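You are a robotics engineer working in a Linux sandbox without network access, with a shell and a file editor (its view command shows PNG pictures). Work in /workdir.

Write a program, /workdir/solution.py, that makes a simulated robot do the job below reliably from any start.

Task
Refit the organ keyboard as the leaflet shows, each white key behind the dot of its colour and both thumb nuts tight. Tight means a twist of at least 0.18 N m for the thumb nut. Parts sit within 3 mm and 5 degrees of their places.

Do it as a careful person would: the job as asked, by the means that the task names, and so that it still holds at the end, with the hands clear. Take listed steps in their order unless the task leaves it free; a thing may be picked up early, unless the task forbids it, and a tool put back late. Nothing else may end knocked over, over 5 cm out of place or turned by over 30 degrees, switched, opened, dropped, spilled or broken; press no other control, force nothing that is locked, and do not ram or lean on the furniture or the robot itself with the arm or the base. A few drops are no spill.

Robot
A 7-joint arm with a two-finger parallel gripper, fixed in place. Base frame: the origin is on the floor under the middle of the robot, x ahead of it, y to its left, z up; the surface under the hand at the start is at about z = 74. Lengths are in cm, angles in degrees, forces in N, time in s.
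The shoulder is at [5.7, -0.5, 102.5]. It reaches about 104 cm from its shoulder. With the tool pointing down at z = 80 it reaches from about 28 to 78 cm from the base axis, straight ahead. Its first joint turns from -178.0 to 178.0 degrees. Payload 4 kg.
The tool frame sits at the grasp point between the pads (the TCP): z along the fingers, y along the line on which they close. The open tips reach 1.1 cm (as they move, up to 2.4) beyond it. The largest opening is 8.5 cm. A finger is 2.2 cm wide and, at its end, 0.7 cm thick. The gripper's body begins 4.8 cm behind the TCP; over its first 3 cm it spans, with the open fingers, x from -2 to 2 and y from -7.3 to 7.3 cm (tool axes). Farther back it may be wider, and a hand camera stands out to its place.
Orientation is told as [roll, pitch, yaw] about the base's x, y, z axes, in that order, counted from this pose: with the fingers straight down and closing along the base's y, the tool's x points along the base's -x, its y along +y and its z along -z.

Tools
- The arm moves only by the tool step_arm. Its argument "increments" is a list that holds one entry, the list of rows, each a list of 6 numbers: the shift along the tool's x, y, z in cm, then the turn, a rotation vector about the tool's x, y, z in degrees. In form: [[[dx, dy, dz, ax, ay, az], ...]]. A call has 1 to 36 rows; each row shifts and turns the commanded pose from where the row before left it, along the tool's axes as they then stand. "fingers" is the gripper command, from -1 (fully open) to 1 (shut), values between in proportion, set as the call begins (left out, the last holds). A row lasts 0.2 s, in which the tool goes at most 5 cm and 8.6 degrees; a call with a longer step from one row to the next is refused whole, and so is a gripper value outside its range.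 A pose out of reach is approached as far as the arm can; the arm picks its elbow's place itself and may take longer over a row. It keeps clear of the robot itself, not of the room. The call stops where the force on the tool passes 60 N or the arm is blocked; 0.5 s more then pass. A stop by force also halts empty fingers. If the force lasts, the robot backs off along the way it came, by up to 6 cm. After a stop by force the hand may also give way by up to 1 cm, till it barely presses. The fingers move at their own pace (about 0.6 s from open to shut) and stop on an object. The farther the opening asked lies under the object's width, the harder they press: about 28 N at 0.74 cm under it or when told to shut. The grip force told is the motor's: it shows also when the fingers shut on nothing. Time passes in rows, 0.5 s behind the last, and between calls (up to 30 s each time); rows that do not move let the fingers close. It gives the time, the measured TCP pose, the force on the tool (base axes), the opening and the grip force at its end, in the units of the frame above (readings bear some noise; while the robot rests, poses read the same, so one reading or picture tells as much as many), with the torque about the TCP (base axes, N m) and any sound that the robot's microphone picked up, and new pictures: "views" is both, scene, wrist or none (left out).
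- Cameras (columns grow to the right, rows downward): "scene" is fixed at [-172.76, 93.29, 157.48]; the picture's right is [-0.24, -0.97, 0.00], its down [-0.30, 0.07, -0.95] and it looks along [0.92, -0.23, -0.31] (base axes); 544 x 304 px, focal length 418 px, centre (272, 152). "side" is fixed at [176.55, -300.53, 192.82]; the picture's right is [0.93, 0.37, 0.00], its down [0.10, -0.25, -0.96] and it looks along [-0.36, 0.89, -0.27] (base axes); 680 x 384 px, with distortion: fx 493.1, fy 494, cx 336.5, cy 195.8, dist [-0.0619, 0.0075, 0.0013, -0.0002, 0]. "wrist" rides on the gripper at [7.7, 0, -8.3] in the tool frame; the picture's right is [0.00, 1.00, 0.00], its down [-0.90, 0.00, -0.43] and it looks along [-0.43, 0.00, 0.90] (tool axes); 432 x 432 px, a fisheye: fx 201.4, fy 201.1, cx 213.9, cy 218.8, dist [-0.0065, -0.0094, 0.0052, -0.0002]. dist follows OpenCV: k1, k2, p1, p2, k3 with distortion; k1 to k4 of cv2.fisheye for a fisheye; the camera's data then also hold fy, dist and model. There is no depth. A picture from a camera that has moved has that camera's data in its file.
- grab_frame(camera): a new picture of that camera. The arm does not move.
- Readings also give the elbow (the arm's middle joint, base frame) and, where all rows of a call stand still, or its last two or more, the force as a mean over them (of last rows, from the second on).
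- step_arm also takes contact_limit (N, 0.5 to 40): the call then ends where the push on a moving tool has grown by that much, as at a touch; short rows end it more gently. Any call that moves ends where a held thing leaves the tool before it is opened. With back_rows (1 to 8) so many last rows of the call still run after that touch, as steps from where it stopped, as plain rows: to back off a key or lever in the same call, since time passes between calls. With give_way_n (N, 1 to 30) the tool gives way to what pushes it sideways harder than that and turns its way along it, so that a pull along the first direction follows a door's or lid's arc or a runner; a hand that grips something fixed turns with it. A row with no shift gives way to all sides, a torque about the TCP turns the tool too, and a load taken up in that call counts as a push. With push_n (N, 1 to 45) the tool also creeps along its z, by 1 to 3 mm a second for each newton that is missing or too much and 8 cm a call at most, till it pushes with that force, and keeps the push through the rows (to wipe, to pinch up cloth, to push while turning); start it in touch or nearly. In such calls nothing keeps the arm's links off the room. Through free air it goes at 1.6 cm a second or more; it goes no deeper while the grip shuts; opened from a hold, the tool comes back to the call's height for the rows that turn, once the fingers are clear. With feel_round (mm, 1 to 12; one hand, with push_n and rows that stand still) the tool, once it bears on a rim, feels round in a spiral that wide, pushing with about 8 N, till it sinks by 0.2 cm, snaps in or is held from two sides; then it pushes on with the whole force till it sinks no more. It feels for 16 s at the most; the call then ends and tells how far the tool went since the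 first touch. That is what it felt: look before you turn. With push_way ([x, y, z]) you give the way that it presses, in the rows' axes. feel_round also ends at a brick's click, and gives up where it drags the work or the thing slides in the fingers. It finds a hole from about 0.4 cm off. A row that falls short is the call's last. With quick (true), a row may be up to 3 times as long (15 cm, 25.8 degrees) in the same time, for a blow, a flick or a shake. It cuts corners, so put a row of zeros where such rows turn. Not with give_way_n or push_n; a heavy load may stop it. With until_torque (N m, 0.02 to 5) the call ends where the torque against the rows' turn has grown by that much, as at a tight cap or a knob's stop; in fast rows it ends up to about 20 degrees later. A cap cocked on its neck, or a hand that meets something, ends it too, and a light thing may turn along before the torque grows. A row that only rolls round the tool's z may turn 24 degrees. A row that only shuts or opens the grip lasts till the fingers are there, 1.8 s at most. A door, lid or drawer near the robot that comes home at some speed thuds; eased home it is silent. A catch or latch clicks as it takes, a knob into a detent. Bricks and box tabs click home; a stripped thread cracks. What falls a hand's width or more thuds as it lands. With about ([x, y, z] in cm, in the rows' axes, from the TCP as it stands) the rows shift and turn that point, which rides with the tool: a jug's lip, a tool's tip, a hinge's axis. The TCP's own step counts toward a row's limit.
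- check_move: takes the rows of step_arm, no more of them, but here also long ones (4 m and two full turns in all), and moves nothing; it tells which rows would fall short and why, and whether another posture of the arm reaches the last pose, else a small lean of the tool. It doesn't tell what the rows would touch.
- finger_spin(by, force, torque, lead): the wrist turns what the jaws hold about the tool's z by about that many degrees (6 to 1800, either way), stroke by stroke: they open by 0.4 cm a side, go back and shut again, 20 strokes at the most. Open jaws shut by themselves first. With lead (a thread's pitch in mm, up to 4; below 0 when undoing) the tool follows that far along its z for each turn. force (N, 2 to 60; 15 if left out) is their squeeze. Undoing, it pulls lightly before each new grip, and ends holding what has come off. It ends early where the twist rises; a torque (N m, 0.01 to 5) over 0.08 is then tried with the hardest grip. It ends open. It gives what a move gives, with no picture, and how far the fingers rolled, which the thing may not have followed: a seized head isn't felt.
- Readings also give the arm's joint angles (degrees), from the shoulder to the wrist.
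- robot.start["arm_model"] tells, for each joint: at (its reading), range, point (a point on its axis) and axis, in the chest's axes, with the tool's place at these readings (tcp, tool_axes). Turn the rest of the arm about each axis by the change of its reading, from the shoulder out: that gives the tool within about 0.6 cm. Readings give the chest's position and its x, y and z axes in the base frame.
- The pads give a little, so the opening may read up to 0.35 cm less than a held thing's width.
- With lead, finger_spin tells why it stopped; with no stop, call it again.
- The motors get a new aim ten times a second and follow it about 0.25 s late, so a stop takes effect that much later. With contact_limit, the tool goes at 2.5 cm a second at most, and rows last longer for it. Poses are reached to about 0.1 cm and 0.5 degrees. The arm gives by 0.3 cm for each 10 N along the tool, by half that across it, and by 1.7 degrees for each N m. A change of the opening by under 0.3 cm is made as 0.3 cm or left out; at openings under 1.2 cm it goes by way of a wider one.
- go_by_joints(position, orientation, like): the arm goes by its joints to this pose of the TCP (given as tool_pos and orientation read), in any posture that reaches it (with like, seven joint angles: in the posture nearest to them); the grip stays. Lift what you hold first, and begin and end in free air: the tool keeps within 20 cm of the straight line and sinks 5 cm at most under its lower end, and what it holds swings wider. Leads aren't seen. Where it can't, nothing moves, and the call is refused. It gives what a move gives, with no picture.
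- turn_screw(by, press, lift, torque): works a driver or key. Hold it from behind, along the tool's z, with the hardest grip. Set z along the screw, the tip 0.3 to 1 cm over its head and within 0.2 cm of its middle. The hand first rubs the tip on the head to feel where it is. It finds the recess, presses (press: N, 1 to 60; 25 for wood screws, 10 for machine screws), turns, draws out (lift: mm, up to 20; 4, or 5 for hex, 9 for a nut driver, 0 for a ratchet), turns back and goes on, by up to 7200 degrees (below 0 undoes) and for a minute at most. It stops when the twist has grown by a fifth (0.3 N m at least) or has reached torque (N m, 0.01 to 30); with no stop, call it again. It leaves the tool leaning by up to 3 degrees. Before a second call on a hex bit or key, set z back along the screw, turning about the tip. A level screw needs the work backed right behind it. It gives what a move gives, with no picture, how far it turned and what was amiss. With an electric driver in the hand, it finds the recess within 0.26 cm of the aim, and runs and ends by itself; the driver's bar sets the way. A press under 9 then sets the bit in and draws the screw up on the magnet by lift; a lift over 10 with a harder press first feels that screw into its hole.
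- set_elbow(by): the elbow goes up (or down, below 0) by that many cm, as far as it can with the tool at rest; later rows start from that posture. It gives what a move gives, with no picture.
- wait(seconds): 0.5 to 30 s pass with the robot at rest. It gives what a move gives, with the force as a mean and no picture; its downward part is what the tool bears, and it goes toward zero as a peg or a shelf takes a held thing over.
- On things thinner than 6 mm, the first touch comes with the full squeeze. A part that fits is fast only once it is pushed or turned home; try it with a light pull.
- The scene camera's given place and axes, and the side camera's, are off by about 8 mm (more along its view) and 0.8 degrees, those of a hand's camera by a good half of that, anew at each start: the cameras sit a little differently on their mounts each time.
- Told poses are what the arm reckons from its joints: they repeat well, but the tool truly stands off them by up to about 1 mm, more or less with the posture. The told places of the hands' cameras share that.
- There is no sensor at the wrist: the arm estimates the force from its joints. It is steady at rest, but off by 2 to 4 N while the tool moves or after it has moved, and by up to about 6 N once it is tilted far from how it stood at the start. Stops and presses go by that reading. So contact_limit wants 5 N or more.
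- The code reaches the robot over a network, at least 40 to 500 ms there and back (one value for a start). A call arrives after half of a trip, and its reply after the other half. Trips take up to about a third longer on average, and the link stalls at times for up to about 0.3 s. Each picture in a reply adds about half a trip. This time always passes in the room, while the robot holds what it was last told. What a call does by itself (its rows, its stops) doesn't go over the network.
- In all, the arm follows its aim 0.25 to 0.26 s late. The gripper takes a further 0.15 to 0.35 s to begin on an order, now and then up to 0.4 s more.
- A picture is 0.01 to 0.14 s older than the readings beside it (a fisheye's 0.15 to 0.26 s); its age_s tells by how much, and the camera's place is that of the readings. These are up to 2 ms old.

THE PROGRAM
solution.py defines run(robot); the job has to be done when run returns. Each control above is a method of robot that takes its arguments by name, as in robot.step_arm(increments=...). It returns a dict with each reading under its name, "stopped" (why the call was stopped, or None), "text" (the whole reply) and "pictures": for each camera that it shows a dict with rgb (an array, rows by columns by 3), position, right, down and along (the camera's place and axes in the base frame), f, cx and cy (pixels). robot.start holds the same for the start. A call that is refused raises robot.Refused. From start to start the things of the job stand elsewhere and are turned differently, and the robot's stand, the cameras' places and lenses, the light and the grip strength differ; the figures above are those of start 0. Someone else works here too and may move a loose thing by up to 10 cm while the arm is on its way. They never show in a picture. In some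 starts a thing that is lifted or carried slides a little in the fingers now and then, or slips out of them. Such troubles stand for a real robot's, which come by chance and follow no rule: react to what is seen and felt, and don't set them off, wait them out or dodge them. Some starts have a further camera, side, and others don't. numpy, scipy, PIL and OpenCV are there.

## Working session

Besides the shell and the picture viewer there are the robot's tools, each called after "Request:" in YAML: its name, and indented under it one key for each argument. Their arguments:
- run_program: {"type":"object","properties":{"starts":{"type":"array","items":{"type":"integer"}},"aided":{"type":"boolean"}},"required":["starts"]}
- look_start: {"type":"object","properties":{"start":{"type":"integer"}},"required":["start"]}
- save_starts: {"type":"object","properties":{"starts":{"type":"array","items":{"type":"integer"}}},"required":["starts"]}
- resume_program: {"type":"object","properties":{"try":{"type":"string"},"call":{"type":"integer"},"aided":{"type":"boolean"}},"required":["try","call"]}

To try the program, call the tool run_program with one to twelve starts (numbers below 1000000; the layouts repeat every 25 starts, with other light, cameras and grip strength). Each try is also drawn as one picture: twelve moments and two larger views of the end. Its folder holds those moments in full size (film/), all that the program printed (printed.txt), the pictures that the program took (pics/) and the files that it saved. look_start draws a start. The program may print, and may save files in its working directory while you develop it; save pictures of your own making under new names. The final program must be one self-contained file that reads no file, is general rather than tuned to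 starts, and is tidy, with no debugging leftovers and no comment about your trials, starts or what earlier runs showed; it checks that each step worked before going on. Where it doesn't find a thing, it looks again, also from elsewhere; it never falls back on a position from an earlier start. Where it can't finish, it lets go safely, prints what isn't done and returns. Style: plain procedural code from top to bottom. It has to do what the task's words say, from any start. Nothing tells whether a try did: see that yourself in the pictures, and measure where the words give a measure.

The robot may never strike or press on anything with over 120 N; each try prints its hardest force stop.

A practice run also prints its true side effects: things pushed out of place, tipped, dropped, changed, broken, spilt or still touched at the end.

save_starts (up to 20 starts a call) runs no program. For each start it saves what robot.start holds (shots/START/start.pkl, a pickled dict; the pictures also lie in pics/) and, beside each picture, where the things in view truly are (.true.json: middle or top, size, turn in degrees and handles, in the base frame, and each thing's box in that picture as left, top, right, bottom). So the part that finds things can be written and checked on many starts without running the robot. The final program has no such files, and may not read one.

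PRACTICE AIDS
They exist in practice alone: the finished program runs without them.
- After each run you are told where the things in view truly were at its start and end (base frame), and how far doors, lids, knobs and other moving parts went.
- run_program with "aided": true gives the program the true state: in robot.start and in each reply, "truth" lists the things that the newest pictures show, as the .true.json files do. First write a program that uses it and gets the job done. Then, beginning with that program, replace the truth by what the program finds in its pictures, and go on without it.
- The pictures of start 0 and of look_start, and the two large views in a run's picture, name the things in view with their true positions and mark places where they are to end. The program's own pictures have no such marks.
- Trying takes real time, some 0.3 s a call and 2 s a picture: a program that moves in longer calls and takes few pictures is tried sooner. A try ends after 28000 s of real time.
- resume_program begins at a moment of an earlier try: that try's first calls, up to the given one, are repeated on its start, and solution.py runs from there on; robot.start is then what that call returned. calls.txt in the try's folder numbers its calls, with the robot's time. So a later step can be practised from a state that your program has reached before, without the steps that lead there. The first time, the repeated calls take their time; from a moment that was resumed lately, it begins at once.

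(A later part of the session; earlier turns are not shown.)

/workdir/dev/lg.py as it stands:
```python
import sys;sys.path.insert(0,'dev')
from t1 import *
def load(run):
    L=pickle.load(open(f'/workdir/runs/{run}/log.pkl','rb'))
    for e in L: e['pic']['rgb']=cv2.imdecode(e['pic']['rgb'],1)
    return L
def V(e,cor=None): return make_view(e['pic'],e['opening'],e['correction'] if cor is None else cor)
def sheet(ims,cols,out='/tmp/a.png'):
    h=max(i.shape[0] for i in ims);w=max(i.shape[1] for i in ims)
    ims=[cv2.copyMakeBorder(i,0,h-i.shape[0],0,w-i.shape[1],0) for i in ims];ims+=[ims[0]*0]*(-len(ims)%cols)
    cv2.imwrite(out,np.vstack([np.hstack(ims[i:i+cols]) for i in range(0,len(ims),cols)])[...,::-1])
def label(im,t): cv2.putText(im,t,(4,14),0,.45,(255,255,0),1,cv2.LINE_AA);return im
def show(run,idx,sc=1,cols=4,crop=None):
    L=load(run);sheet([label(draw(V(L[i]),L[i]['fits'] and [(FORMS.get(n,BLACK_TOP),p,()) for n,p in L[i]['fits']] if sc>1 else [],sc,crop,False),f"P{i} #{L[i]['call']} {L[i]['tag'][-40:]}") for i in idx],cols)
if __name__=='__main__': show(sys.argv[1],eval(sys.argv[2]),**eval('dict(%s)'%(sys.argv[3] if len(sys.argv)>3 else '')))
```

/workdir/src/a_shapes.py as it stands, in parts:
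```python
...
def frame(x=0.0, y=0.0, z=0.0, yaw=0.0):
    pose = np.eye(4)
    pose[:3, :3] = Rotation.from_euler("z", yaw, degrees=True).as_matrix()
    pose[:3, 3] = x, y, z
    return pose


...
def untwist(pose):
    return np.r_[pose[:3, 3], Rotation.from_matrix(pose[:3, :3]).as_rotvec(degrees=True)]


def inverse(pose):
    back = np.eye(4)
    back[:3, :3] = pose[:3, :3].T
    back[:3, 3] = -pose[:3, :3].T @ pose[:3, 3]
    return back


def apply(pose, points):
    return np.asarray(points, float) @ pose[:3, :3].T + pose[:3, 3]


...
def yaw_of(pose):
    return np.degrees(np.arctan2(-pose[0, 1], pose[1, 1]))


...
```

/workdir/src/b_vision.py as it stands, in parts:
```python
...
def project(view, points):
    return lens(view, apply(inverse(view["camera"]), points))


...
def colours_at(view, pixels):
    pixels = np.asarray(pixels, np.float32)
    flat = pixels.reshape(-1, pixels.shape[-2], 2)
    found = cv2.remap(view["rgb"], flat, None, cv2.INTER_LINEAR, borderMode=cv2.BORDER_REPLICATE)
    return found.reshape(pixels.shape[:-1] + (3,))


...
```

View /tmp/a1.png

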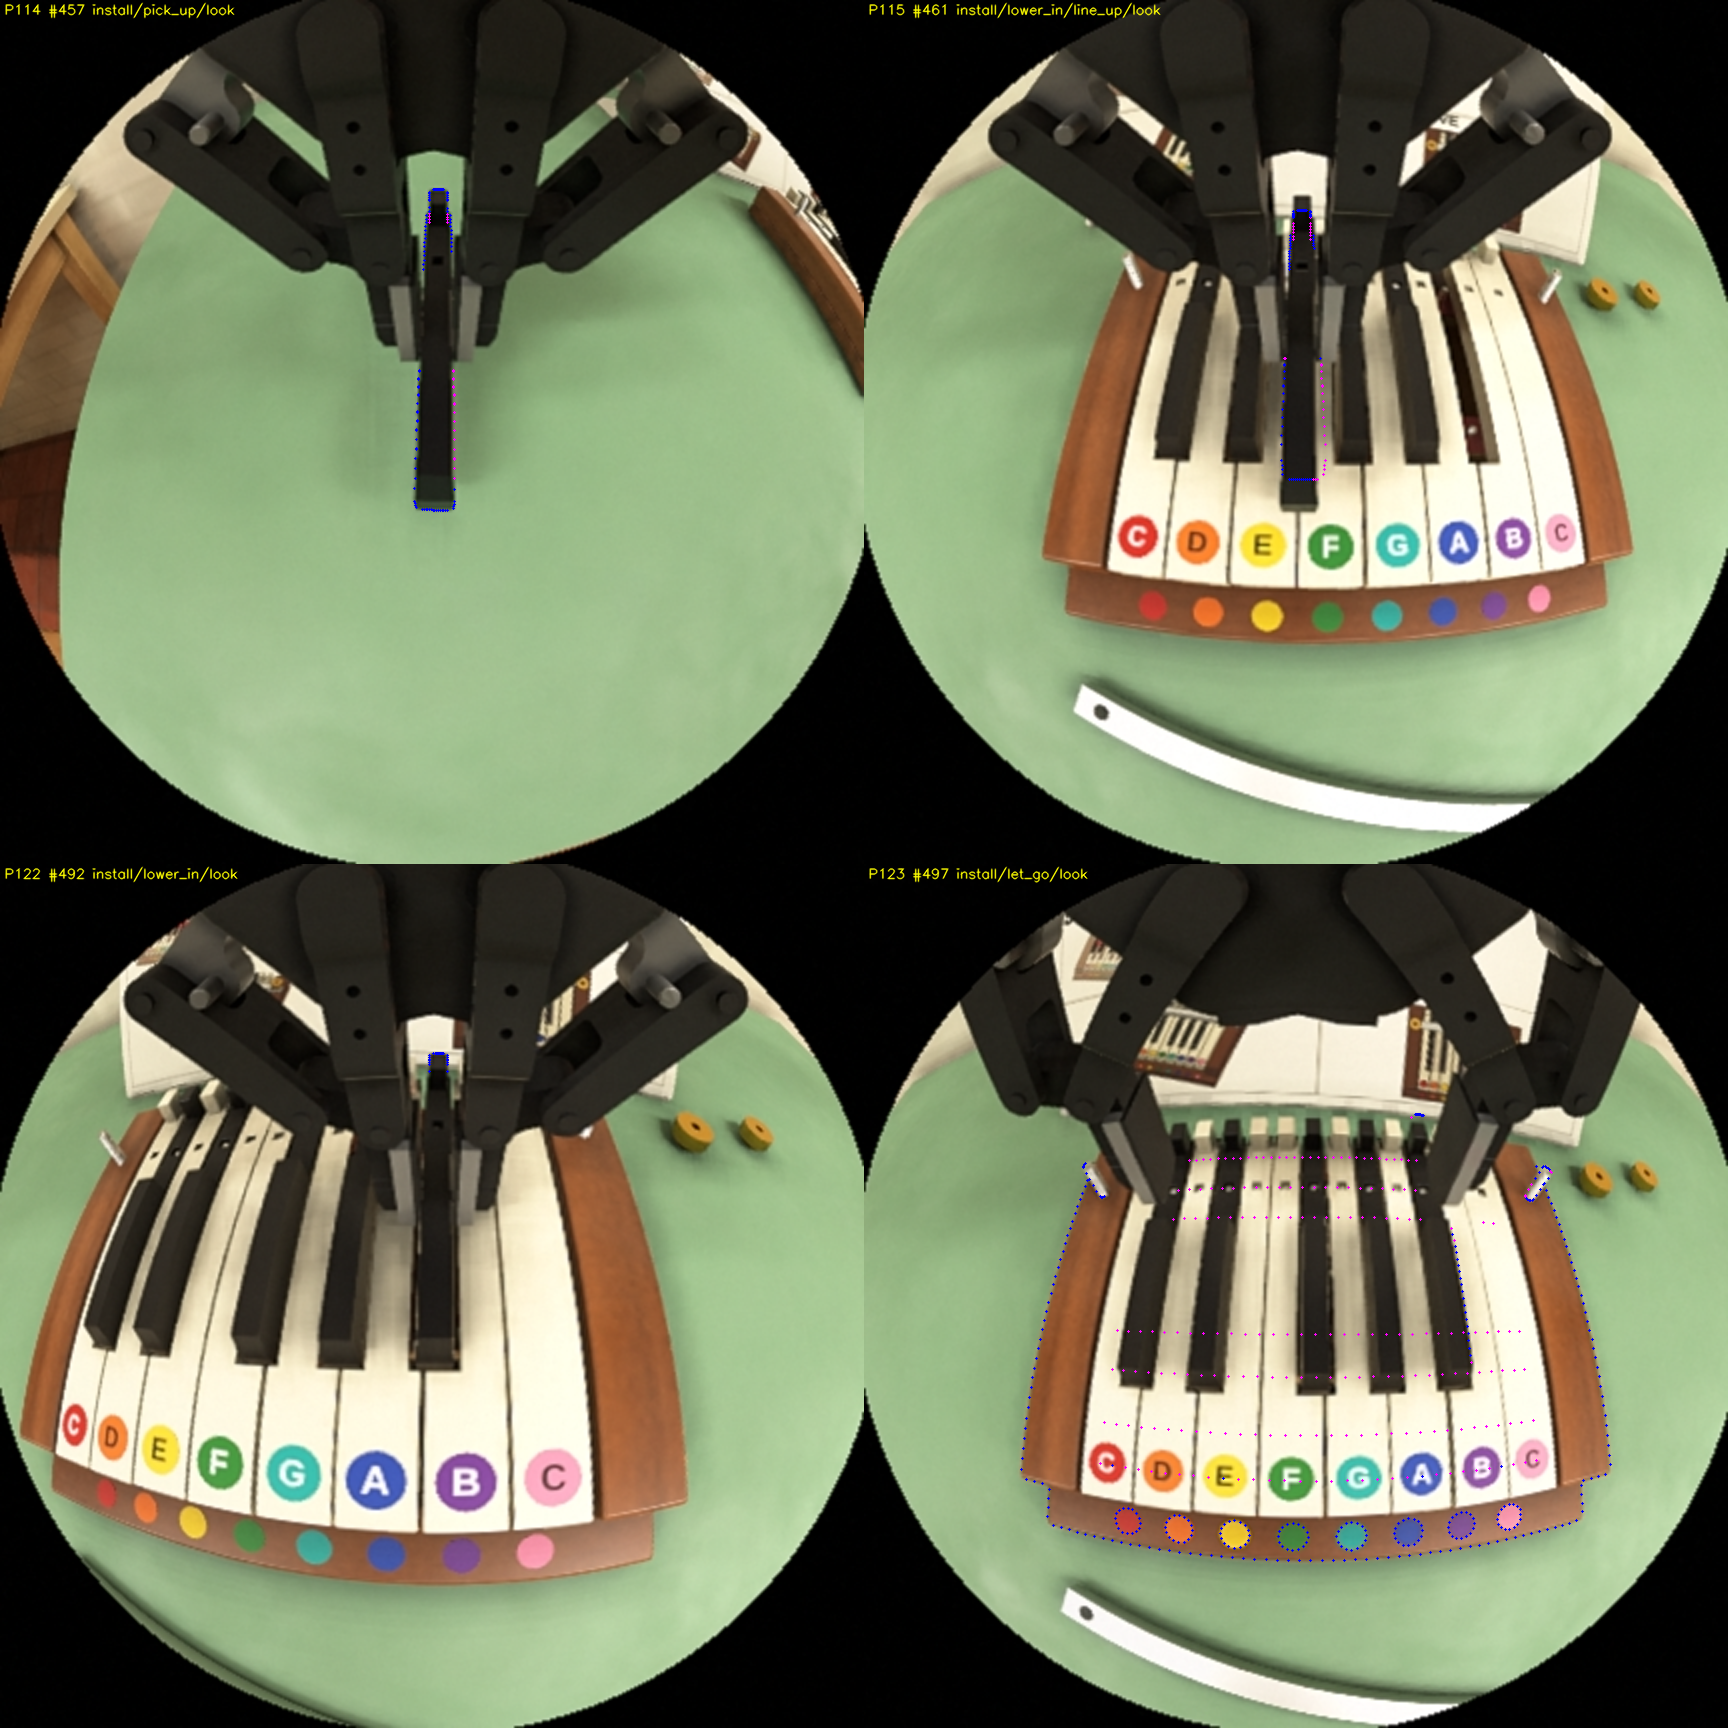

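View /tmp/a2.png

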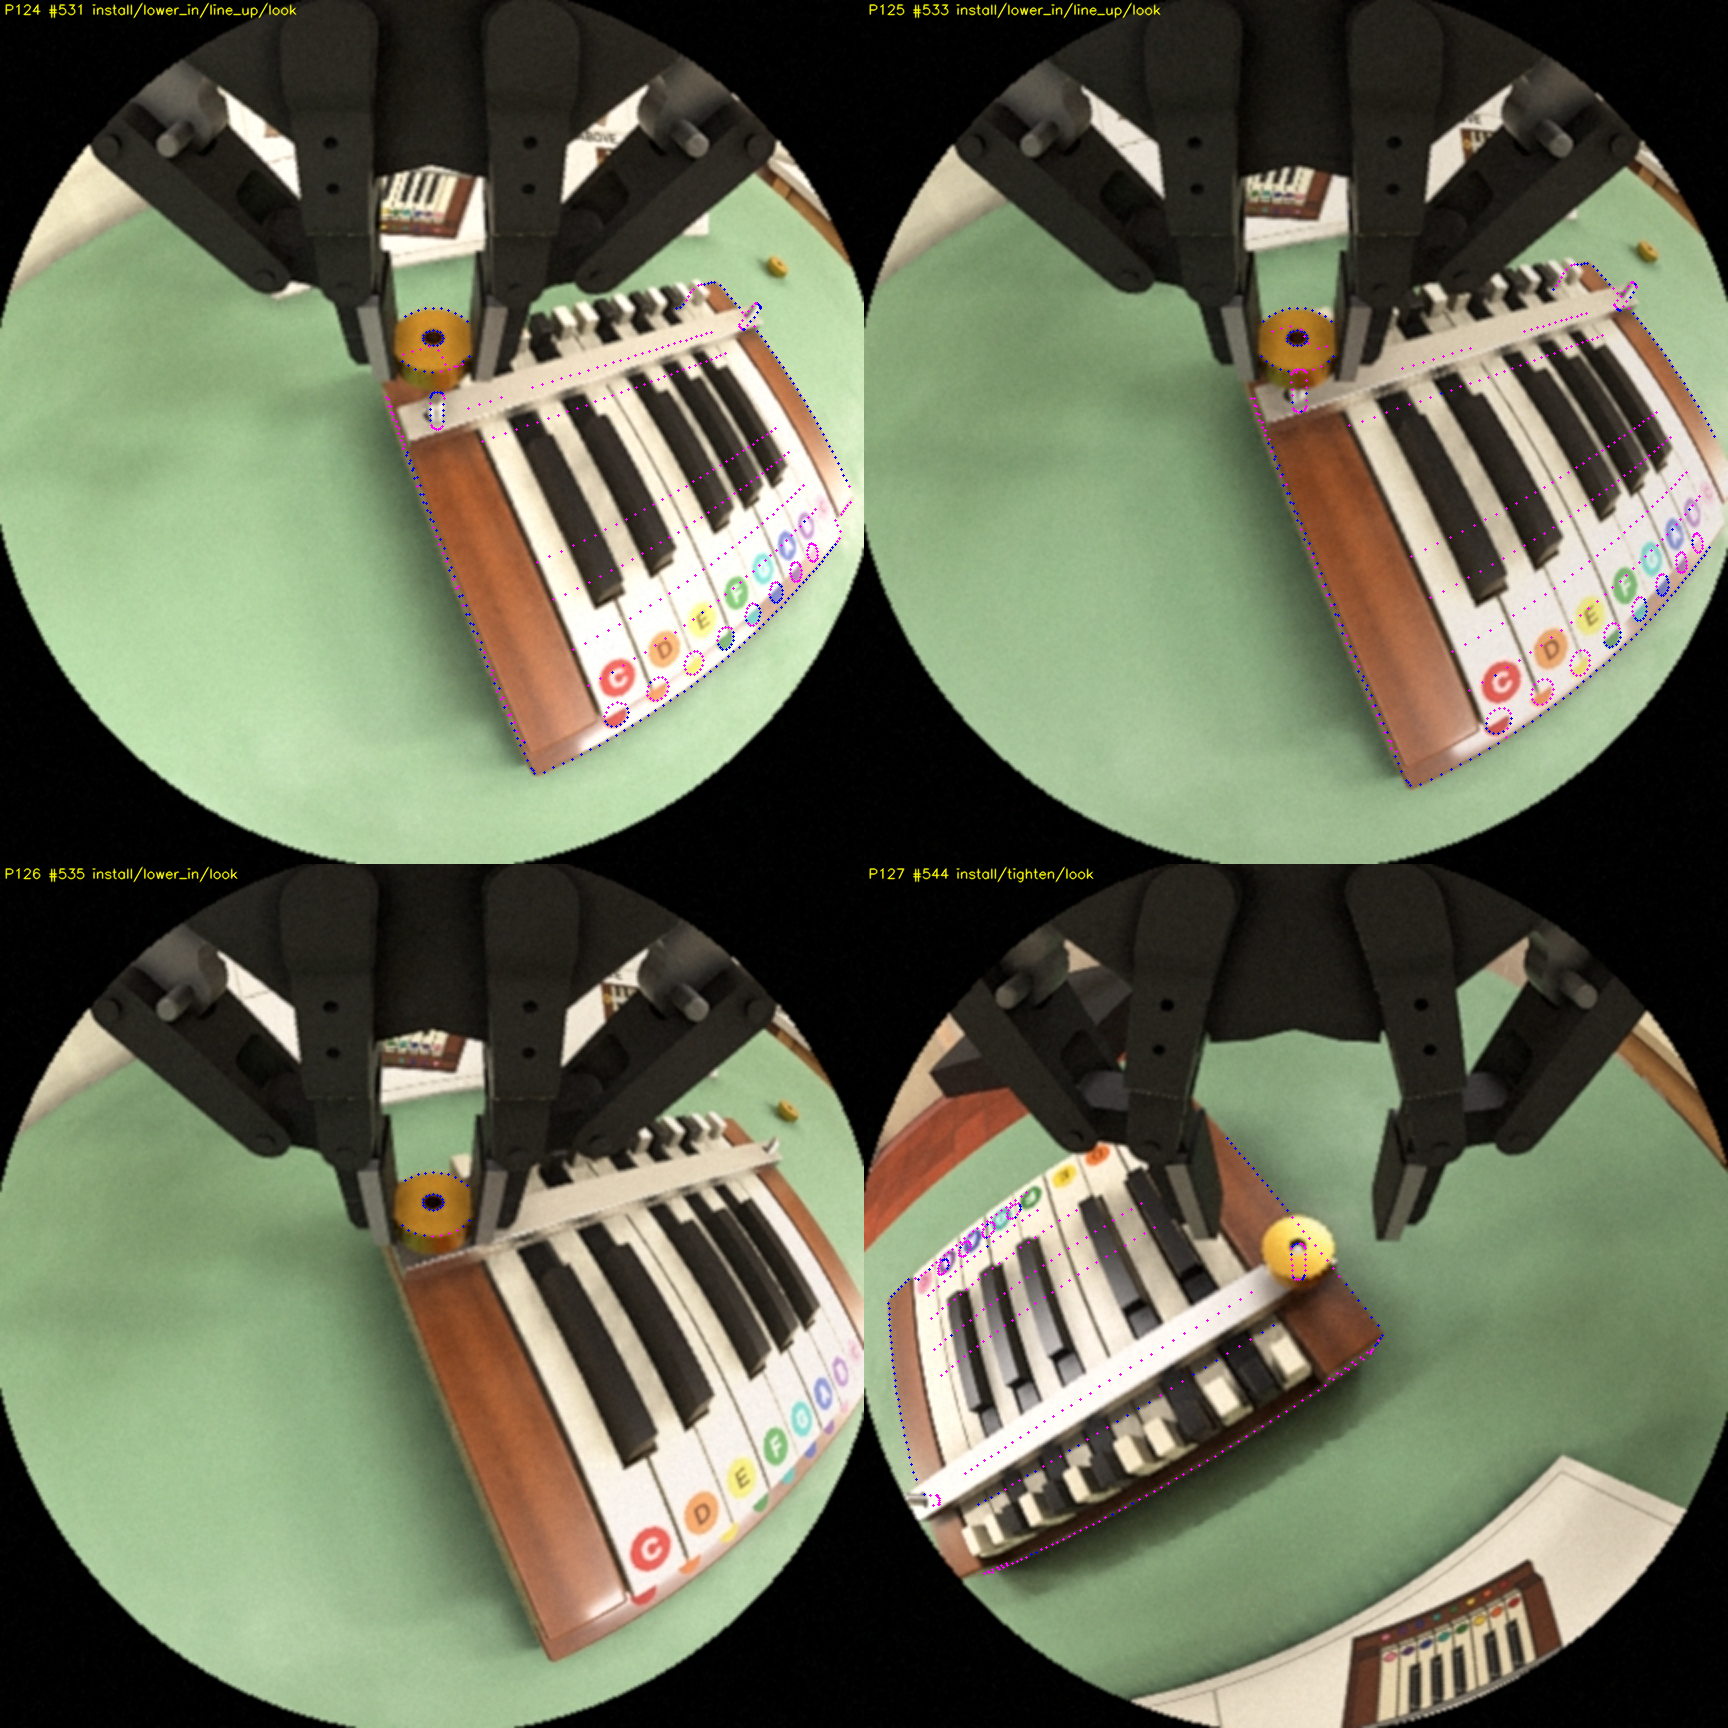

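```bash
cd /workdir && grep -n -B9 -A4 "left the tool\|held thing" runs/021_start3/trace.txt runs/021_start5/trace.txt -h | cut -c1-260; ls runs/021_start3 runs/021_start3/film; sed -n 55,58p runs/021_start3/calls.txt | cut -c1-600
```

```text
51-  #48 t=116 install/pick_up/move p=[49.42 17.35 79.13] pol=[  22.   47. -161.   -0.    0.] w=2.76 F=[0.4 1.8 3.6] j3,7=16,-147  
52-  #49 t=119 install/pick_up/move p=[49.51 17.43 77.15] pol=[  22.   47. -161.   -0.    0.] w=2.76 F=[1.4 0.7 2.4] j3,7=15,-146  
53-  #50 t=121 install/pick_up/set_fingers p=[49.52 17.43 77.16] pol=[  22.   47. -161.   -0.    0.] w=1.28 F=[2.2 1.1 2.1] j3,7=15,-146  
54-  #51 t=123 install/pick_up/move p=[49.53 17.42 80.19] pol=[  22.   47. -161.   -0.    0.] w=1.28 F=[3.  2.1 2.3] j3,7=16,-148  
55-  #52 t=124 install/pick_up/look P17 p=[49.54 17.42 80.15] pol=[  22.   47. -161.   -0.    0.] w=1.28 F=[3.  2.1 2.3] j3,7=15,-148  
56->> held red [-0.02 -0.09 -0.03 -0.03  0.04 -0.08] True share 0.96
57->> PICK red True
58-  #53 t=126 install/lower_in/travel/swing p=[49.48 17.45 84.54] pol=[  22.   47. -161.   -0.    0.] w=1.28 F=[ 0.1  0.3 -0.1] j3,7=17,-149  
59-  #54 t=134 install/lower_in/travel/swing p=[36.91 40.03 84.46] pol=[52. 51. 64.  0. -0.] w=1.28 F=[-0.9  1.   1.7] j3,7=-49,31  
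60:  #55 t=138 install/lower_in/travel/swing p=[31.1  49.53 84.49] pol=[ 63.  56. 160.  -0.   0.] w=0.00 F=[1.5 2.1 2.1] j3,7=-68,121 stopped in row 16: the held thing left the tool; the commanded pose is 
61->> LOWER red False
62-  #56 t=140 install/pick_up/whereabouts/sweep/set_fingers p=[31.11 49.53 84.51] pol=[ 63.  56. 160.  -0.   0.] w=8.48 F=[1.5 2.4 2.1] j3,7=-68,121  
63-  #57 t=143 install/pick_up/whereabouts/sweep/travel/swing p=[31.04 49.52 98.07] pol=[ 63.  55. 160.  -0.   0.] w=8.48 F=[0.7 0.9 1.3] j3,7=-73,128  
64-  #58 t=151 install/pick_up/whereabouts/sweep/travel/swing p=[21.5  47.55 97.96] pol=[ 72.  50. -90.  -0.  -0.] w=8.48 F=[ 0.5 -0.5  2.9] j3,7=-20,-98  
--
257-  #181 t=378 install/pick_up/move p=[66.85  4.38 79.72] pol=[   4.   61. -143.   -0.    0.] w=2.73 F=[ 1.2 -1.4  1.2] j3,7=18,-132  
258-  #182 t=379 install/pick_up/look P47 p=[66.86  4.47 79.73] pol=[   4.   61. -143.   -0.    0.] w=2.73 F=[ 1.3 -1.4  1.2] j3,7=18,-132  
259-  #183 t=381 install/pick_up/move p=[66.96  4.32 78.97] pol=[   4.   61. -143.   -0.    0.] w=2.73 F=[ 0.5 -1.   0.6] j3,7=17,-132  
260-  #184 t=383 install/pick_up/move p=[66.94  4.23 76.95] pol=[   4.   61. -142.   -0.    0.] w=2.73 F=[ 1.4 -0.9  0.3] j3,7=17,-131  
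261-  #185 t=385 install/pick_up/set_fingers p=[66.95  4.23 76.96] pol=[   4.   61. -142.   -0.    0.] w=1.23 F=[ 1.1 -0.7  2.1] j3,7=17,-131  
262-  #186 t=387 install/pick_up/move p=[66.98  4.22 79.93] pol=[   4.   61. -142.   -0.    0.] w=1.23 F=[ 2.   0.1 -0.1] j3,7=18,-132  
263-  #187 t=388 install/pick_up/look P48 p=[66.94  4.25 79.87] pol=[   4.   61. -142.   -0.    0.] w=1.21 F=[ 2.   0.2 -0.1] j3,7=18,-132  
264->> held blue [ 0.01  0.04 -0.01  0.01 -0.01 -0.2 ] True share 0.98
265->> PICK blue True
266:  #188 t=389 install/lower_in/travel/swing p=[66.92  4.3  84.46] pol=[   4.   61. -142.   -0.    0.] w=0.00 F=[ 0.4 -1.1  0.6] j3,7=17,-133 stopped in row 5: the held thing left the tool; the commanded pose is  
267->> LOWER blue False
268-  #189 t=392 install/pick_up/whereabouts/sweep/set_fingers p=[66.92  4.28 84.47] pol=[   4.   61. -142.   -0.    0.] w=8.51 F=[ 0.6 -0.8  0.5] j3,7=17,-133  
269-  #190 t=394 install/pick_up/whereabouts/sweep/travel/swing p=[66.83  4.28 98.03] pol=[   4.   61. -142.   -0.    0.] w=8.51 F=[ 0.7 -0.1  0.6] j3,7=19,-135  
270-  #191 t=397 install/pick_up/whereabouts/sweep/travel/swing p=[54.68 11.22 97.99] pol=[ 13.  50. -90.  -0.  -0.] w=8.51 F=[ 2.3 -2.1  0.1] j3,7=5,-87  
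runs/021_start3:
calls.txt
film
film.png
log.pkl
pics
printed.txt
snaps.pkl
solution.py
trace.txt

runs/021_start3/film:
00_0s.png
01_20s.png
02_40s.png
03_57s.png
04_75s.png
05_101s.png
06_114s.png
07_143s.png
08_168s.png
09_210s.png
10_237s.png
11_268s.png
55 138.0 s step_arm
56 140.4 s step_arm
57 142.7 s step_arm
58 150.7 s step_arm
```

```bash
cd /workdir && grep -n ">> " runs/021_start5/trace.txt | grep -A60 -m1 "PICK black" | cut -c1-200 | head -60
```

```text
414:>> PICK black True
421:>> held black [ 0.01 -0.06 -0.05  8.35  0.02 -0.23] True share 0.83
422:>> LOWER black False
429:>> held black [ 0.01  0.07 -0.03  8.54  0.01 -0.19] True share 0.91
434:>> PUT black
445:>> held black [-0.   -0.06  0.01  7.79  0.01 -0.14] True share 0.90
446:>> PICK black True
451:>> held black [-0.   -0.05  0.01  8.22  0.01 -0.12] True share 0.84
456:>> PUT black
467:>> held black [ 0.01  0.15 -0.01  9.08  0.02 -0.29] True share 0.90
468:>> PICK black True
473:>> held black [ 0.02  0.17 -0.01  9.05  0.02 -0.27] True share 0.90
478:>> PUT black
489:>> held black [-0.   -0.02 -0.09  8.39 -0.    0.02] True share 0.84
490:>> PICK black True
495:>> held black [-0.    0.16 -0.06  8.83  0.   -0.03] True share 0.88
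500:>> PUT black
511:>> held black [-0.01  0.08 -0.02  8.83 -0.    0.02] True share 0.88
512:>> PICK black True
517:>> held black [-0.01  0.08 -0.03  8.72  0.   -0.01] True share 0.88
522:>> PUT black
533:>> held black [ 0.01  0.15  0.03  9.2   0.01 -0.12] True share 0.89
534:>> PICK black True
539:>> held black [ 0.01  0.16  0.03  9.09  0.01 -0.14] True share 0.90
544:>> PUT black
555:>> held black [ 0.    0.15  0.    9.19  0.01 -0.16] True share 0.89
556:>> PICK black True
561:>> held black [-0.    0.16  0.01  9.04  0.01 -0.12] True share 0.89
566:>> PUT black
577:>> held black [ 0.    0.15  0.    9.17  0.01 -0.08] True share 0.89
578:>> PICK black True
583:>> held black [ 0.01  0.15  0.    9.12  0.01 -0.17] True share 0.90
588:>> PUT black
```

```bash
cd /workdir && sed -n 404,447p runs/021_start5/trace.txt | cut -c1-170; grep -i "black\|key" runs/021_start5/printed.txt | head -5
```

```text
  #282 t=596 install/pick_up/travel/swing p=[28.11 51.93 84.34] pol=[  67.   56. -114.   -0.    1.] w=2.55 F=[ 1.6 -1.   1.3] j3,7=-5,-117  
  #283 t=598 install/pick_up/travel/swing p=[31.54 55.53 84.46] pol=[  65.   61. -114.    0.   -0.] w=2.55 F=[ 1.5 -1.6 -0.8] j3,7=-4,-116  
  #284 t=600 install/pick_up/move p=[31.54 55.43 79.84] pol=[  65.   61. -114.    0.   -0.] w=2.55 F=[ 0.9 -0.8  0.3] j3,7=-4,-116  
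  #285 t=602 install/pick_up/look P74 p=[31.46 55.61 79.93] pol=[  65.   61. -114.    0.   -1.] w=2.55 F=[ 0.8 -0.8  0.2] j3,7=-4,-116  
  #286 t=603 install/pick_up/move p=[31.45 55.67 79.34] pol=[  65.   61. -114.   -0.    0.] w=2.55 F=[ 1.5 -1.6 -0.1] j3,7=-4,-116  
  #287 t=605 install/pick_up/move p=[31.34 55.53 77.4 ] pol=[  65.   61. -114.    0.   -0.] w=2.55 F=[ 1.4 -0.2  0.2] j3,7=-4,-116  
  #288 t=607 install/pick_up/set_fingers p=[31.34 55.53 77.4 ] pol=[  65.   61. -114.    0.   -0.] w=1.12 F=[ 1.5 -0.2  0.3] j3,7=-4,-116  
  #289 t=609 install/pick_up/move p=[31.34 55.55 80.39] pol=[  65.   61. -114.    0.   -0.] w=1.12 F=[0.6 0.3 0.4] j3,7=-4,-116  
  #290 t=610 install/pick_up/look P75 p=[31.32 55.51 80.31] pol=[  65.   61. -114.    0.   -0.] w=1.12 F=[0.6 0.3 0.3] j3,7=-4,-116  
>> held black [ 0.02 -0.07 -0.05  4.06  0.01 -0.24] True share 0.86
>> PICK black True
  #291 t=612 install/lower_in/travel/swing p=[31.31 55.55 84.57] pol=[  66.   61. -114.   -0.   -0.] w=1.12 F=[ 1.8  0.8 -0.5] j3,7=-3,-116  
  #292 t=614 install/lower_in/travel/swing p=[27.79 52.02 84.5 ] pol=[  67.   56. -114.   -0.   -0.] w=1.12 F=[ 0.9 -0.9  0.1] j3,7=-5,-117  
  #293 t=620 install/lower_in/travel/swing p=[46.69 32.84 84.46] pol=[39. 52. 87.  0.  0.] w=1.12 F=[ 0.3 -0.2  0.2] j3,7=-50,55  
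  #294 t=621 install/lower_in/travel/swing p=[48.31 34.75 84.56] pol=[39. 55. 87.  4. -0.] w=1.12 F=[ 0.9  0.1 -0.8] j3,7=-51,59  
  #295 t=622 install/lower_in/line_up/move p=[48.27 34.71 83.29] pol=[39. 55. 87.  4. -0.] w=1.12 F=[-0.1 -0.1  0.6] j3,7=-51,59  
  #296 t=624 install/lower_in/line_up/look P76 p=[48.19 34.85 83.3 ] pol=[40. 55. 87.  4. -0.] w=1.12 F=[-0.2 -0.1  0.7] j3,7=-51,59  
>> held black [ 0.01 -0.06 -0.05  8.35  0.02 -0.23] True share 0.83
>> LOWER black False
  #297 t=625 install/put_down/travel/swing p=[48.23 34.8  84.54] pol=[39. 55. 87.  4. -0.] w=1.12 F=[-0.4  0.1 -0.3] j3,7=-51,60  
  #298 t=627 install/put_down/travel/swing p=[46.4  33.21 84.46] pol=[39. 52. 87.  0.  0.] w=1.12 F=[ 2.   0.2 -0.6] j3,7=-49,55  
  #299 t=630 install/put_down/travel/swing p=[51.93 13.96 84.57] pol=[17. 48. 29. -0. -0.] w=1.12 F=[ 1.1  0.4 -0.5] j3,7=-32,6  
  #300 t=632 install/put_down/travel/swing p=[51.9  14.02 84.48] pol=[17. 48. 29.  4. -8.] w=1.12 F=[ 0.1 -1.7  0.2] j3,7=-34,7  
  #301 t=633 install/put_down/travel/swing p=[51.8  14.07 81.01] pol=[17. 48. 29.  4. -7.] w=1.12 F=[0.9 0.3 0.3] j3,7=-31,5  
  #302 t=634 install/put_down/look P77 p=[51.75 14.08 81.04] pol=[17. 48. 29.  4. -7.] w=1.12 F=[1.  0.2 0.1] j3,7=-31,5  
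>> held black [ 0.01  0.07 -0.03  8.54  0.01 -0.19] True share 0.91
  #303 t=636 install/put_down/move p=[51.91 14.09 78.43] pol=[17. 48. 29.  4. -7.] w=1.12 F=[ 1.5 -0.3  1.5] j3,7=-29,4  
  #304 t=639 install/put_down/move p=[52.02 14.13 77.45] pol=[17. 48. 28.  4. -7.] w=1.12 F=[ 2.2 -0.1  3.7] j3,7=-28,3  
  #305 t=640 install/put_down/set_fingers p=[52.   14.12 77.29] pol=[17. 48. 28.  4. -7.] w=2.31 F=[ 0.9 -0.4  0.5] j3,7=-27,3  
  #306 t=642 install/put_down/move p=[52.01 14.1  81.34] pol=[17. 48. 28.  4. -7.] w=2.31 F=[ 0.5 -1.2 -0.9] j3,7=-31,6  
>> PUT black
  #307 t=644 install/pick_up/set_fingers p=[52.04 14.09 81.24] pol=[17. 48. 28.  4. -7.] w=2.60 F=[ 0.7 -0.8 -0.7] j3,7=-31,6  
  #308 t=645 install/pick_up/travel/swing p=[52.01 14.15 84.53] pol=[17. 48. 28.  4. -8.] w=2.60 F=[ 2.6 -0.7  0.6] j3,7=-34,8  
  #309 t=647 install/pick_up/travel/swing p=[52.23 14.4  84.5 ] pol=[17. 48. 28. -0.  0.] w=2.60 F=[ 1.4 -0.4  1.4] j3,7=-33,6  
  #310 t=649 install/pick_up/move p=[52.28 14.43 80.15] pol=[17. 48. 28. -0.  0.] w=2.60 F=[ 1.1  0.8 -0.4] j3,7=-30,3  
  #311 t=650 install/pick_up/look P78 p=[52.3  14.45 80.21] pol=[17. 49. 28. -0. -0.] w=2.60 F=[ 1.1  0.7 -0.5] j3,7=-30,3  
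  #312 t=652 install/pick_up/move p=[52.3  14.42 79.4 ] pol=[17. 48. 28.  0. -0.] w=2.60 F=[ 1.  -0.3  0.7] j3,7=-30,3  
  #313 t=654 install/pick_up/move p=[52.28 14.45 77.34] pol=[17. 48. 28. -0. -0.] w=2.60 F=[ 0.6 -0.1  1.2] j3,7=-28,2  
  #314 t=656 install/pick_up/set_fingers p=[52.27 14.45 77.34] pol=[17. 48. 28. -0. -0.] w=1.12 F=[ 0.6 -0.1  1.3] j3,7=-28,2  
  #315 t=658 install/pick_up/move p=[52.24 14.47 80.29] pol=[17. 48. 28. -0. -0.] w=1.12 F=[ 2.1 -2.   0.2] j3,7=-30,4  
  #316 t=659 install/pick_up/look P79 p=[52.22 14.42 80.27] pol=[17. 48. 28. -0.  0.] w=1.12 F=[ 2.  -2.   0.3] j3,7=-30,4  
>> held black [-0.   -0.06  0.01  7.79  0.01 -0.14] True share 0.90
>> PICK black True
  #317 t=661 install/put_down/travel/swing p=[52.31 14.36 84.54] pol=[17. 48. 28. -0. -0.] w=1.12 F=[ 0.7 -0.1 -0.7] j3,7=-32,6  
<run_path>.Trouble: the black part could not be fitted
```

```bash
cd /workdir && python3 dev/lg.py 021_start5 "[74,75,76,77,78,79]" "sc=4,cols=6,crop=(175,70,255,290)"; cp /tmp/a.png /tmp/a1.png
```

```text
(no output)
```

View /tmp/a1.png

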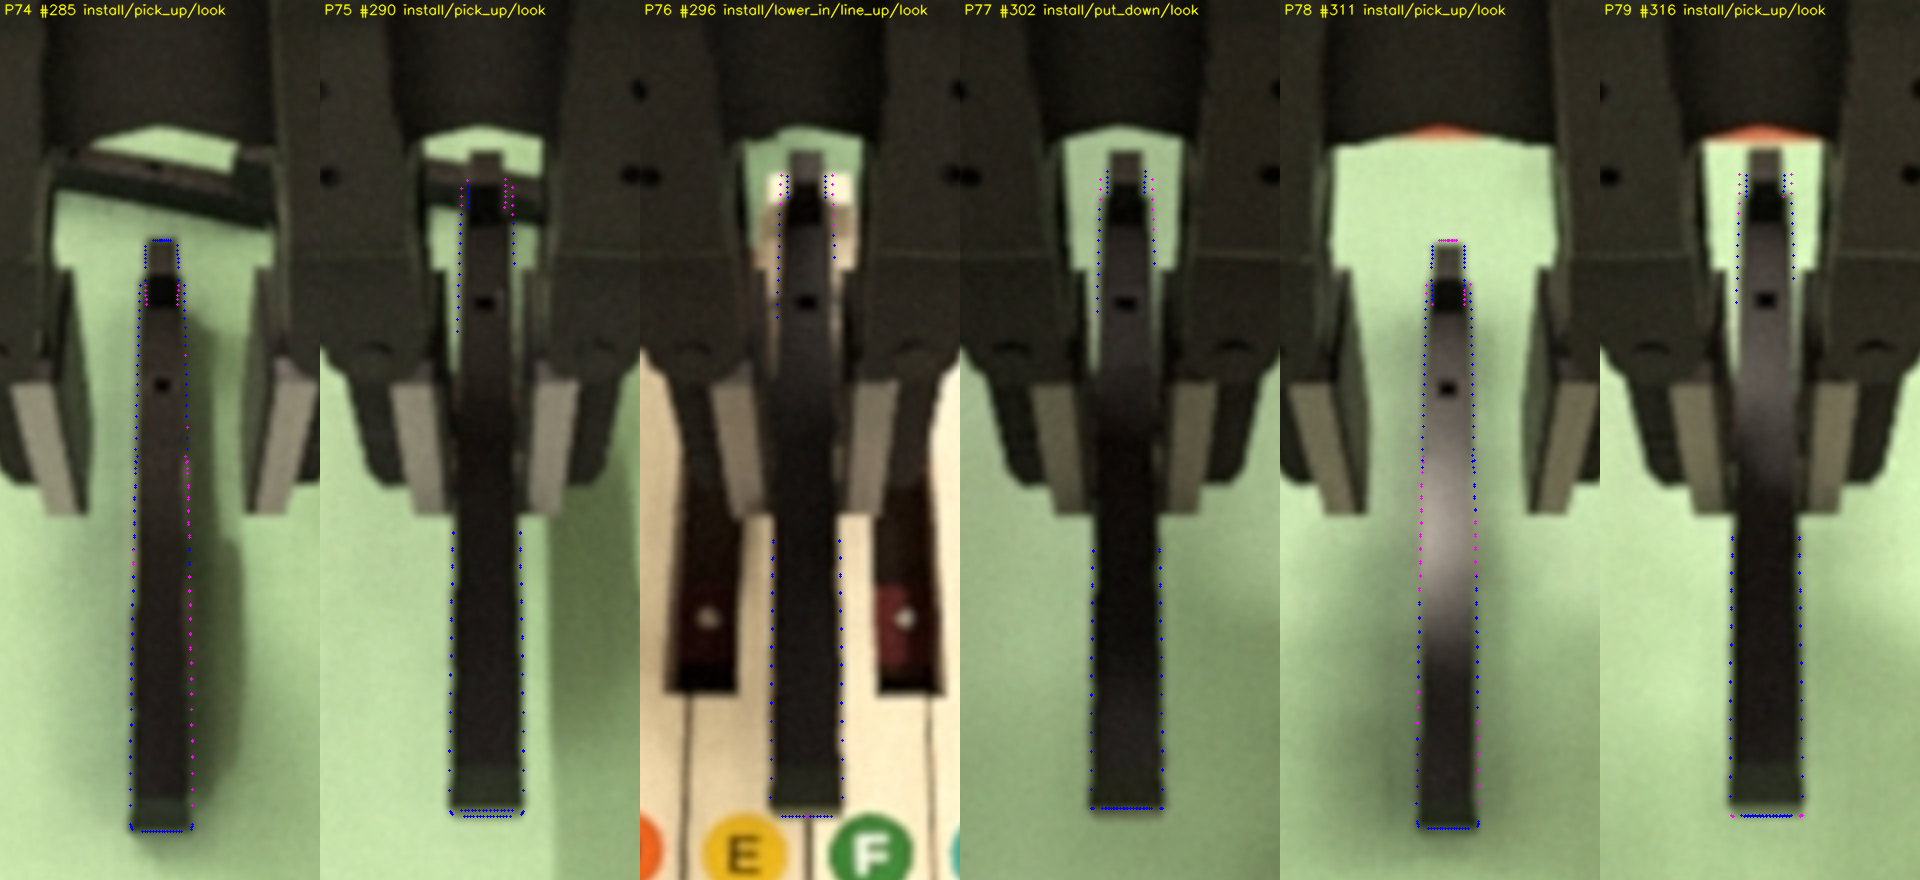

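```bash
cd /workdir
cat dev/t1.py; grep -h CAL runs/021_start*/trace.txt runs/01[1-4]_start2/trace.txt | cut -c1-150; cat > /tmp/p.py <<'E'
import sys;sys.path.insert(0,'/workdir/dev')
from lg import *
for run in ['021_start3','021_start4','021_start5','021_start6']:
    L=load(run)
    e=[e for e in L if e['tag'].endswith('pick_up/look') and e['opening']<1.5][0]
    v=V(e)
    print(run, untwist(e['correction']).round(2), v['focal'], v['centre'])
    # scan palm edge along x at plane z=-6.1
    for y in (0,0.25):
        xs=np.arange(1.5,5,0.01)
        pts=apply(v['tool'],np.c_[xs,np.full_like(xs,y),np.full_like(xs,-6.1)])
        px=project(v,pts);c=colours_at(v,px)[:,1]
        i=np.argmax(c>100); print('  y',y,'edge x',xs[i].round(2),px[i].round(1))
    eye=apply(inverse(v['tool']),v['camera'][:3,3]);print('  eye',eye.round(2))
E
python3 /tmp/p.py
```

```text
import pickle,sys
import glob
exec(compile(''.join(open(f).read() for f in sorted(glob.glob('/workdir/src/[a-z]_*.py'))),'SRC','exec'))
np.set_printoptions(suppress=True,precision=3,linewidth=170)
def draw(view,items,sc=3,crop=None,hand=True):
    im=cv2.resize(view['rgb'].astype(np.uint8),None,fx=sc,fy=sc,interpolation=cv2.INTER_CUBIC)
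    for form,pose,others in items:
        e,a=visible_edges(view,form,pose,others)
        if not len(e): continue
        t,n,w=find_edges(view,pose,e,a,1.5);px=project(view,apply(pose,e[:,:3]))
        for p,q,ww,nn in zip(px,t,w,n):
            ok=ww>.2 and abs((p-q)@nn)<.8
            cv2.circle(im,tuple(np.round((p+.5)*sc-.5).astype(int).tolist()),1,(0,0,255) if ok else (255,0,255),-1)
    if hand:
        g=np.stack(np.meshgrid(np.linspace(-1.6,1.6,300),np.linspace(-1.6,1.9,300)),-1);P=apply(view['camera'],np.concatenate([g,np.ones((300,300,1))],-1)*40)
        b=blocked(view['hand'],view['tool'],view['camera'][:3,3],P).astype(np.uint8);b=b-cv2.erode(b,np.ones((3,3)))
        for p in project(view,P[b>0]): cv2.circle(im,tuple(np.round((p+.5)*sc-.5).astype(int).tolist()),0,(255,255,0),-1)
    im=im[::-1,::-1]
    if crop: im=im[crop[1]*sc:crop[3]*sc,crop[0]*sc:crop[2]*sc]
    return np.ascontiguousarray(im)
if __name__=='__main__':
    print(MOUNT)
    x0=np.load('/tmp/cal20.npy');cor=twist(np.r_[x0[:3],np.degrees(x0[3:6])])
    L=lambda r:pickle.load(open(f'runs/{r}_start20/shots.pkl','rb'))
    S5,S6=L('005'),L('006')
    V=lambda s:make_view(s['pictures']['wrist'],s.get('grip_width',8.5),cor)
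    ims=[]
    import time;t=time.time()
    v=V(S5[2]);p,sh=fit(v,BED,frame(50.5,5.3,74,-100),[1,1,.3,.3,.3,3]);print(untwist(p),sh,time.time()-t);ims.append(draw(v,[(BED,p,())],2))
    v=V(S6[21]);p,sh=fit(v,WHITES[1],frame(42,23.8,79.2,-85.2),[1,1,.3,3,1,3]);print(untwist(p),sh);ims.append(draw(v,[(WHITES[1],p,())],2))
    v=V(S6[29]);p,sh=fit(v,BLACK,frame(55.17,-17.05,79.2,-175.3),[.3,1,.3,3,1,1]);print(untwist(p),sh);ims.append(draw(v,[(BLACK,p,())],2))
    v=V(S6[19]);p,sh=fit(v,WHITES[1],frame(42,23.8,74,-85.2),[1,1,.3,.3,.3,3]);print(untwist(p),sh);ims.append(draw(v,[(WHITES[1],p,())],2))
    cv2.imwrite('/tmp/a.png',np.vstack([np.hstack(ims[:2]),np.hstack(ims[2:])])[...,::-1])
>> CAL True [ 0.3  -0.21  0.3   0.09  0.15 -0.36] 74.01262381840056 [ 37.39  43.57  74.01   0.     0.   -47.03]
>> CAL True [-0.14 -0.55 -0.58  0.05  0.75 -0.49] 74.00297656188387 [ 40.46  39.5   74.     0.     0.   -48.45]
>> CAL True [-0.04  0.54 -0.78 -0.27 -0.09  0.33] 74.0039766323354 [  46.41   33.23   74.     -0.     -0.   -144.07]
>> CAL True [-0.05  0.1  -0.27 -0.22  0.04 -0.31] 74.06546385990806 [ 45.51  37.43  74.07   0.     0.   -45.22]
021_start3 [ 0.3  -0.21  0.3   0.09  0.15 -0.36] [201.4 201.1] [213.9 218.8]
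  y 0 edge x 3.53 [198.4 362.3]
  y 0.25 edge x 3.77 [210.2 358.3]
  eye [ 7.76  0.3  -7.93]
021_start4 [-0.14 -0.55 -0.58  0.05  0.75 -0.49] [201.4 201.1] [213.9 218.8]
  y 0 edge x 3.72 [216.  347.8]
  y 0.25 edge x 3.92 [226.6 344.1]
  eye [ 8.45 -0.14 -8.57]
021_start5 [-0.04  0.54 -0.78 -0.27 -0.09  0.33] [201.4 201.1] [213.9 218.8]
  y 0 edge x 2.63 [216.4 330.1]
  y 0.25 edge x 3.35 [226.5 315.2]
  eye [ 7.56 -0.04 -9.22]
021_start6 [-0.05  0.1  -0.27 -0.22  0.04 -0.31] [201.4 201.1] [213.9 218.8]
  y 0 edge x 2.88 [215.1 348.6]
  y 0.25 edge x 2.99 [225.2 346.7]
  eye [ 7.73 -0.05 -8.58]
```

```bash
cd /workdir && cat > /tmp/p.py <<'E'
import sys;sys.path.insert(0,'/workdir/dev')
from lg import *
rows=[]
for run in ['021_start3','021_start4','021_start5','021_start6','008_start10','008_start18','008_start19','011_start2']:
  try: L=load(run)
  except Exception as ex: print(run,ex);continue
  cor=L[-1]['correction']
  if np.allclose(cor,np.eye(4)): print(run,'no cal');continue
  out=[]
  for e in [e for e in L if e['opening']<3][:40]:
    v=V(e,cor)
    eye=apply(inverse(v['tool']),v['camera'][:3,3])
    ang=np.radians(np.arange(45,75,0.1))
    pts=apply(v['tool'],eye+8*np.c_[-np.sin(ang),np.full_like(ang,-eye[1]/8),np.cos(ang)])
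    c=colours_at(v,project(v,pts))[:,1]
    if c.max()<130: continue
    i=np.where(c>(c.max()+40)/2)[0][-1]; out.append(np.degrees(ang[i]))
  a=np.median(out);print(run,eye.round(2),a,len(out),np.percentile(out,[25,75]))
  a=np.radians(a);rows.append([np.cos(a),np.sin(a),np.cos(a)*eye[0]+np.sin(a)*eye[2]])
rows=np.array(rows);s=np.linalg.lstsq(rows[:,:2],rows[:,2],rcond=None)[0];print(s,rows[:,:2]@s-rows[:,2])
E
python3 /tmp/p.py
```

```text
021_start3 [ 7.76  0.3  -7.93] 66.50000000000031 3 [66.25 66.65]
021_start4 [ 8.45 -0.14 -8.57] 64.70000000000027 40 [64.5 64.7]
021_start5 [ 7.56 -0.04 -9.22] 57.20000000000017 40 [57.1 57.3]
021_start6 [ 7.73 -0.05 -8.58] 62.65000000000025 40 [62.375 62.8  ]
008_start10 no cal
008_start18 no cal
008_start19 no cal
011_start2 [ 7.3  0.2 -8.6] 60.50000000000022 5 [60.5 60.5]
[ 1.029 -5.047] [-0.045  0.012 -0.028  0.057  0.003]
```

```bash
cd /workdir && cat > /tmp/p.py <<'E'
import sys;sys.path.insert(0,'/workdir/dev')
from lg import *
import matplotlib; matplotlib.use('Agg'); import matplotlib.pyplot as plt
fig,ax=plt.subplots(4,2,figsize=(16,13))
for k,run in enumerate(['021_start4','021_start5','021_start6','011_start2']):
  L=load(run)
  for i,e in enumerate(L[:-1]):
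    if e['tag'].endswith('pick_up/look') and 2.4<e['opening']<2.68 and e['fits'] and e['fits'][0][0]=='black' and L[i+1]['opening']<1.2:
      p=e['fits'][0][1]; p=frame(*p[:2,3],e['table_z'],yaw_of(p))
      v=V(e)
      ys=np.arange(0.8,8.5,0.02)
      c=colours_at(v,project(v,apply(p,np.c_[0*ys,ys,0*ys+1.2])))
      ax[k,0].plot(ys,np.minimum(c.mean(1),150))
      ys=np.arange(-7.5,2,0.02)
      c=colours_at(v,project(v,apply(p,np.c_[0*ys,ys,0*ys+2.15])))
      ax[k,1].plot(ys,np.minimum(c.mean(1),150))
  ax[k,0].grid();ax[k,1].grid()
plt.tight_layout();plt.savefig('/tmp/a.png',dpi=80)
E
python3 /tmp/p.py
```

```text
Traceback (most recent call last):
  File "/tmp/p.py", line 3, in <module>
    import matplotlib; matplotlib.use('Agg'); import matplotlib.pyplot as plt
    ^^^^^^^^^^^^^^^^^
ModuleNotFoundError: No module named 'matplotlib'
```

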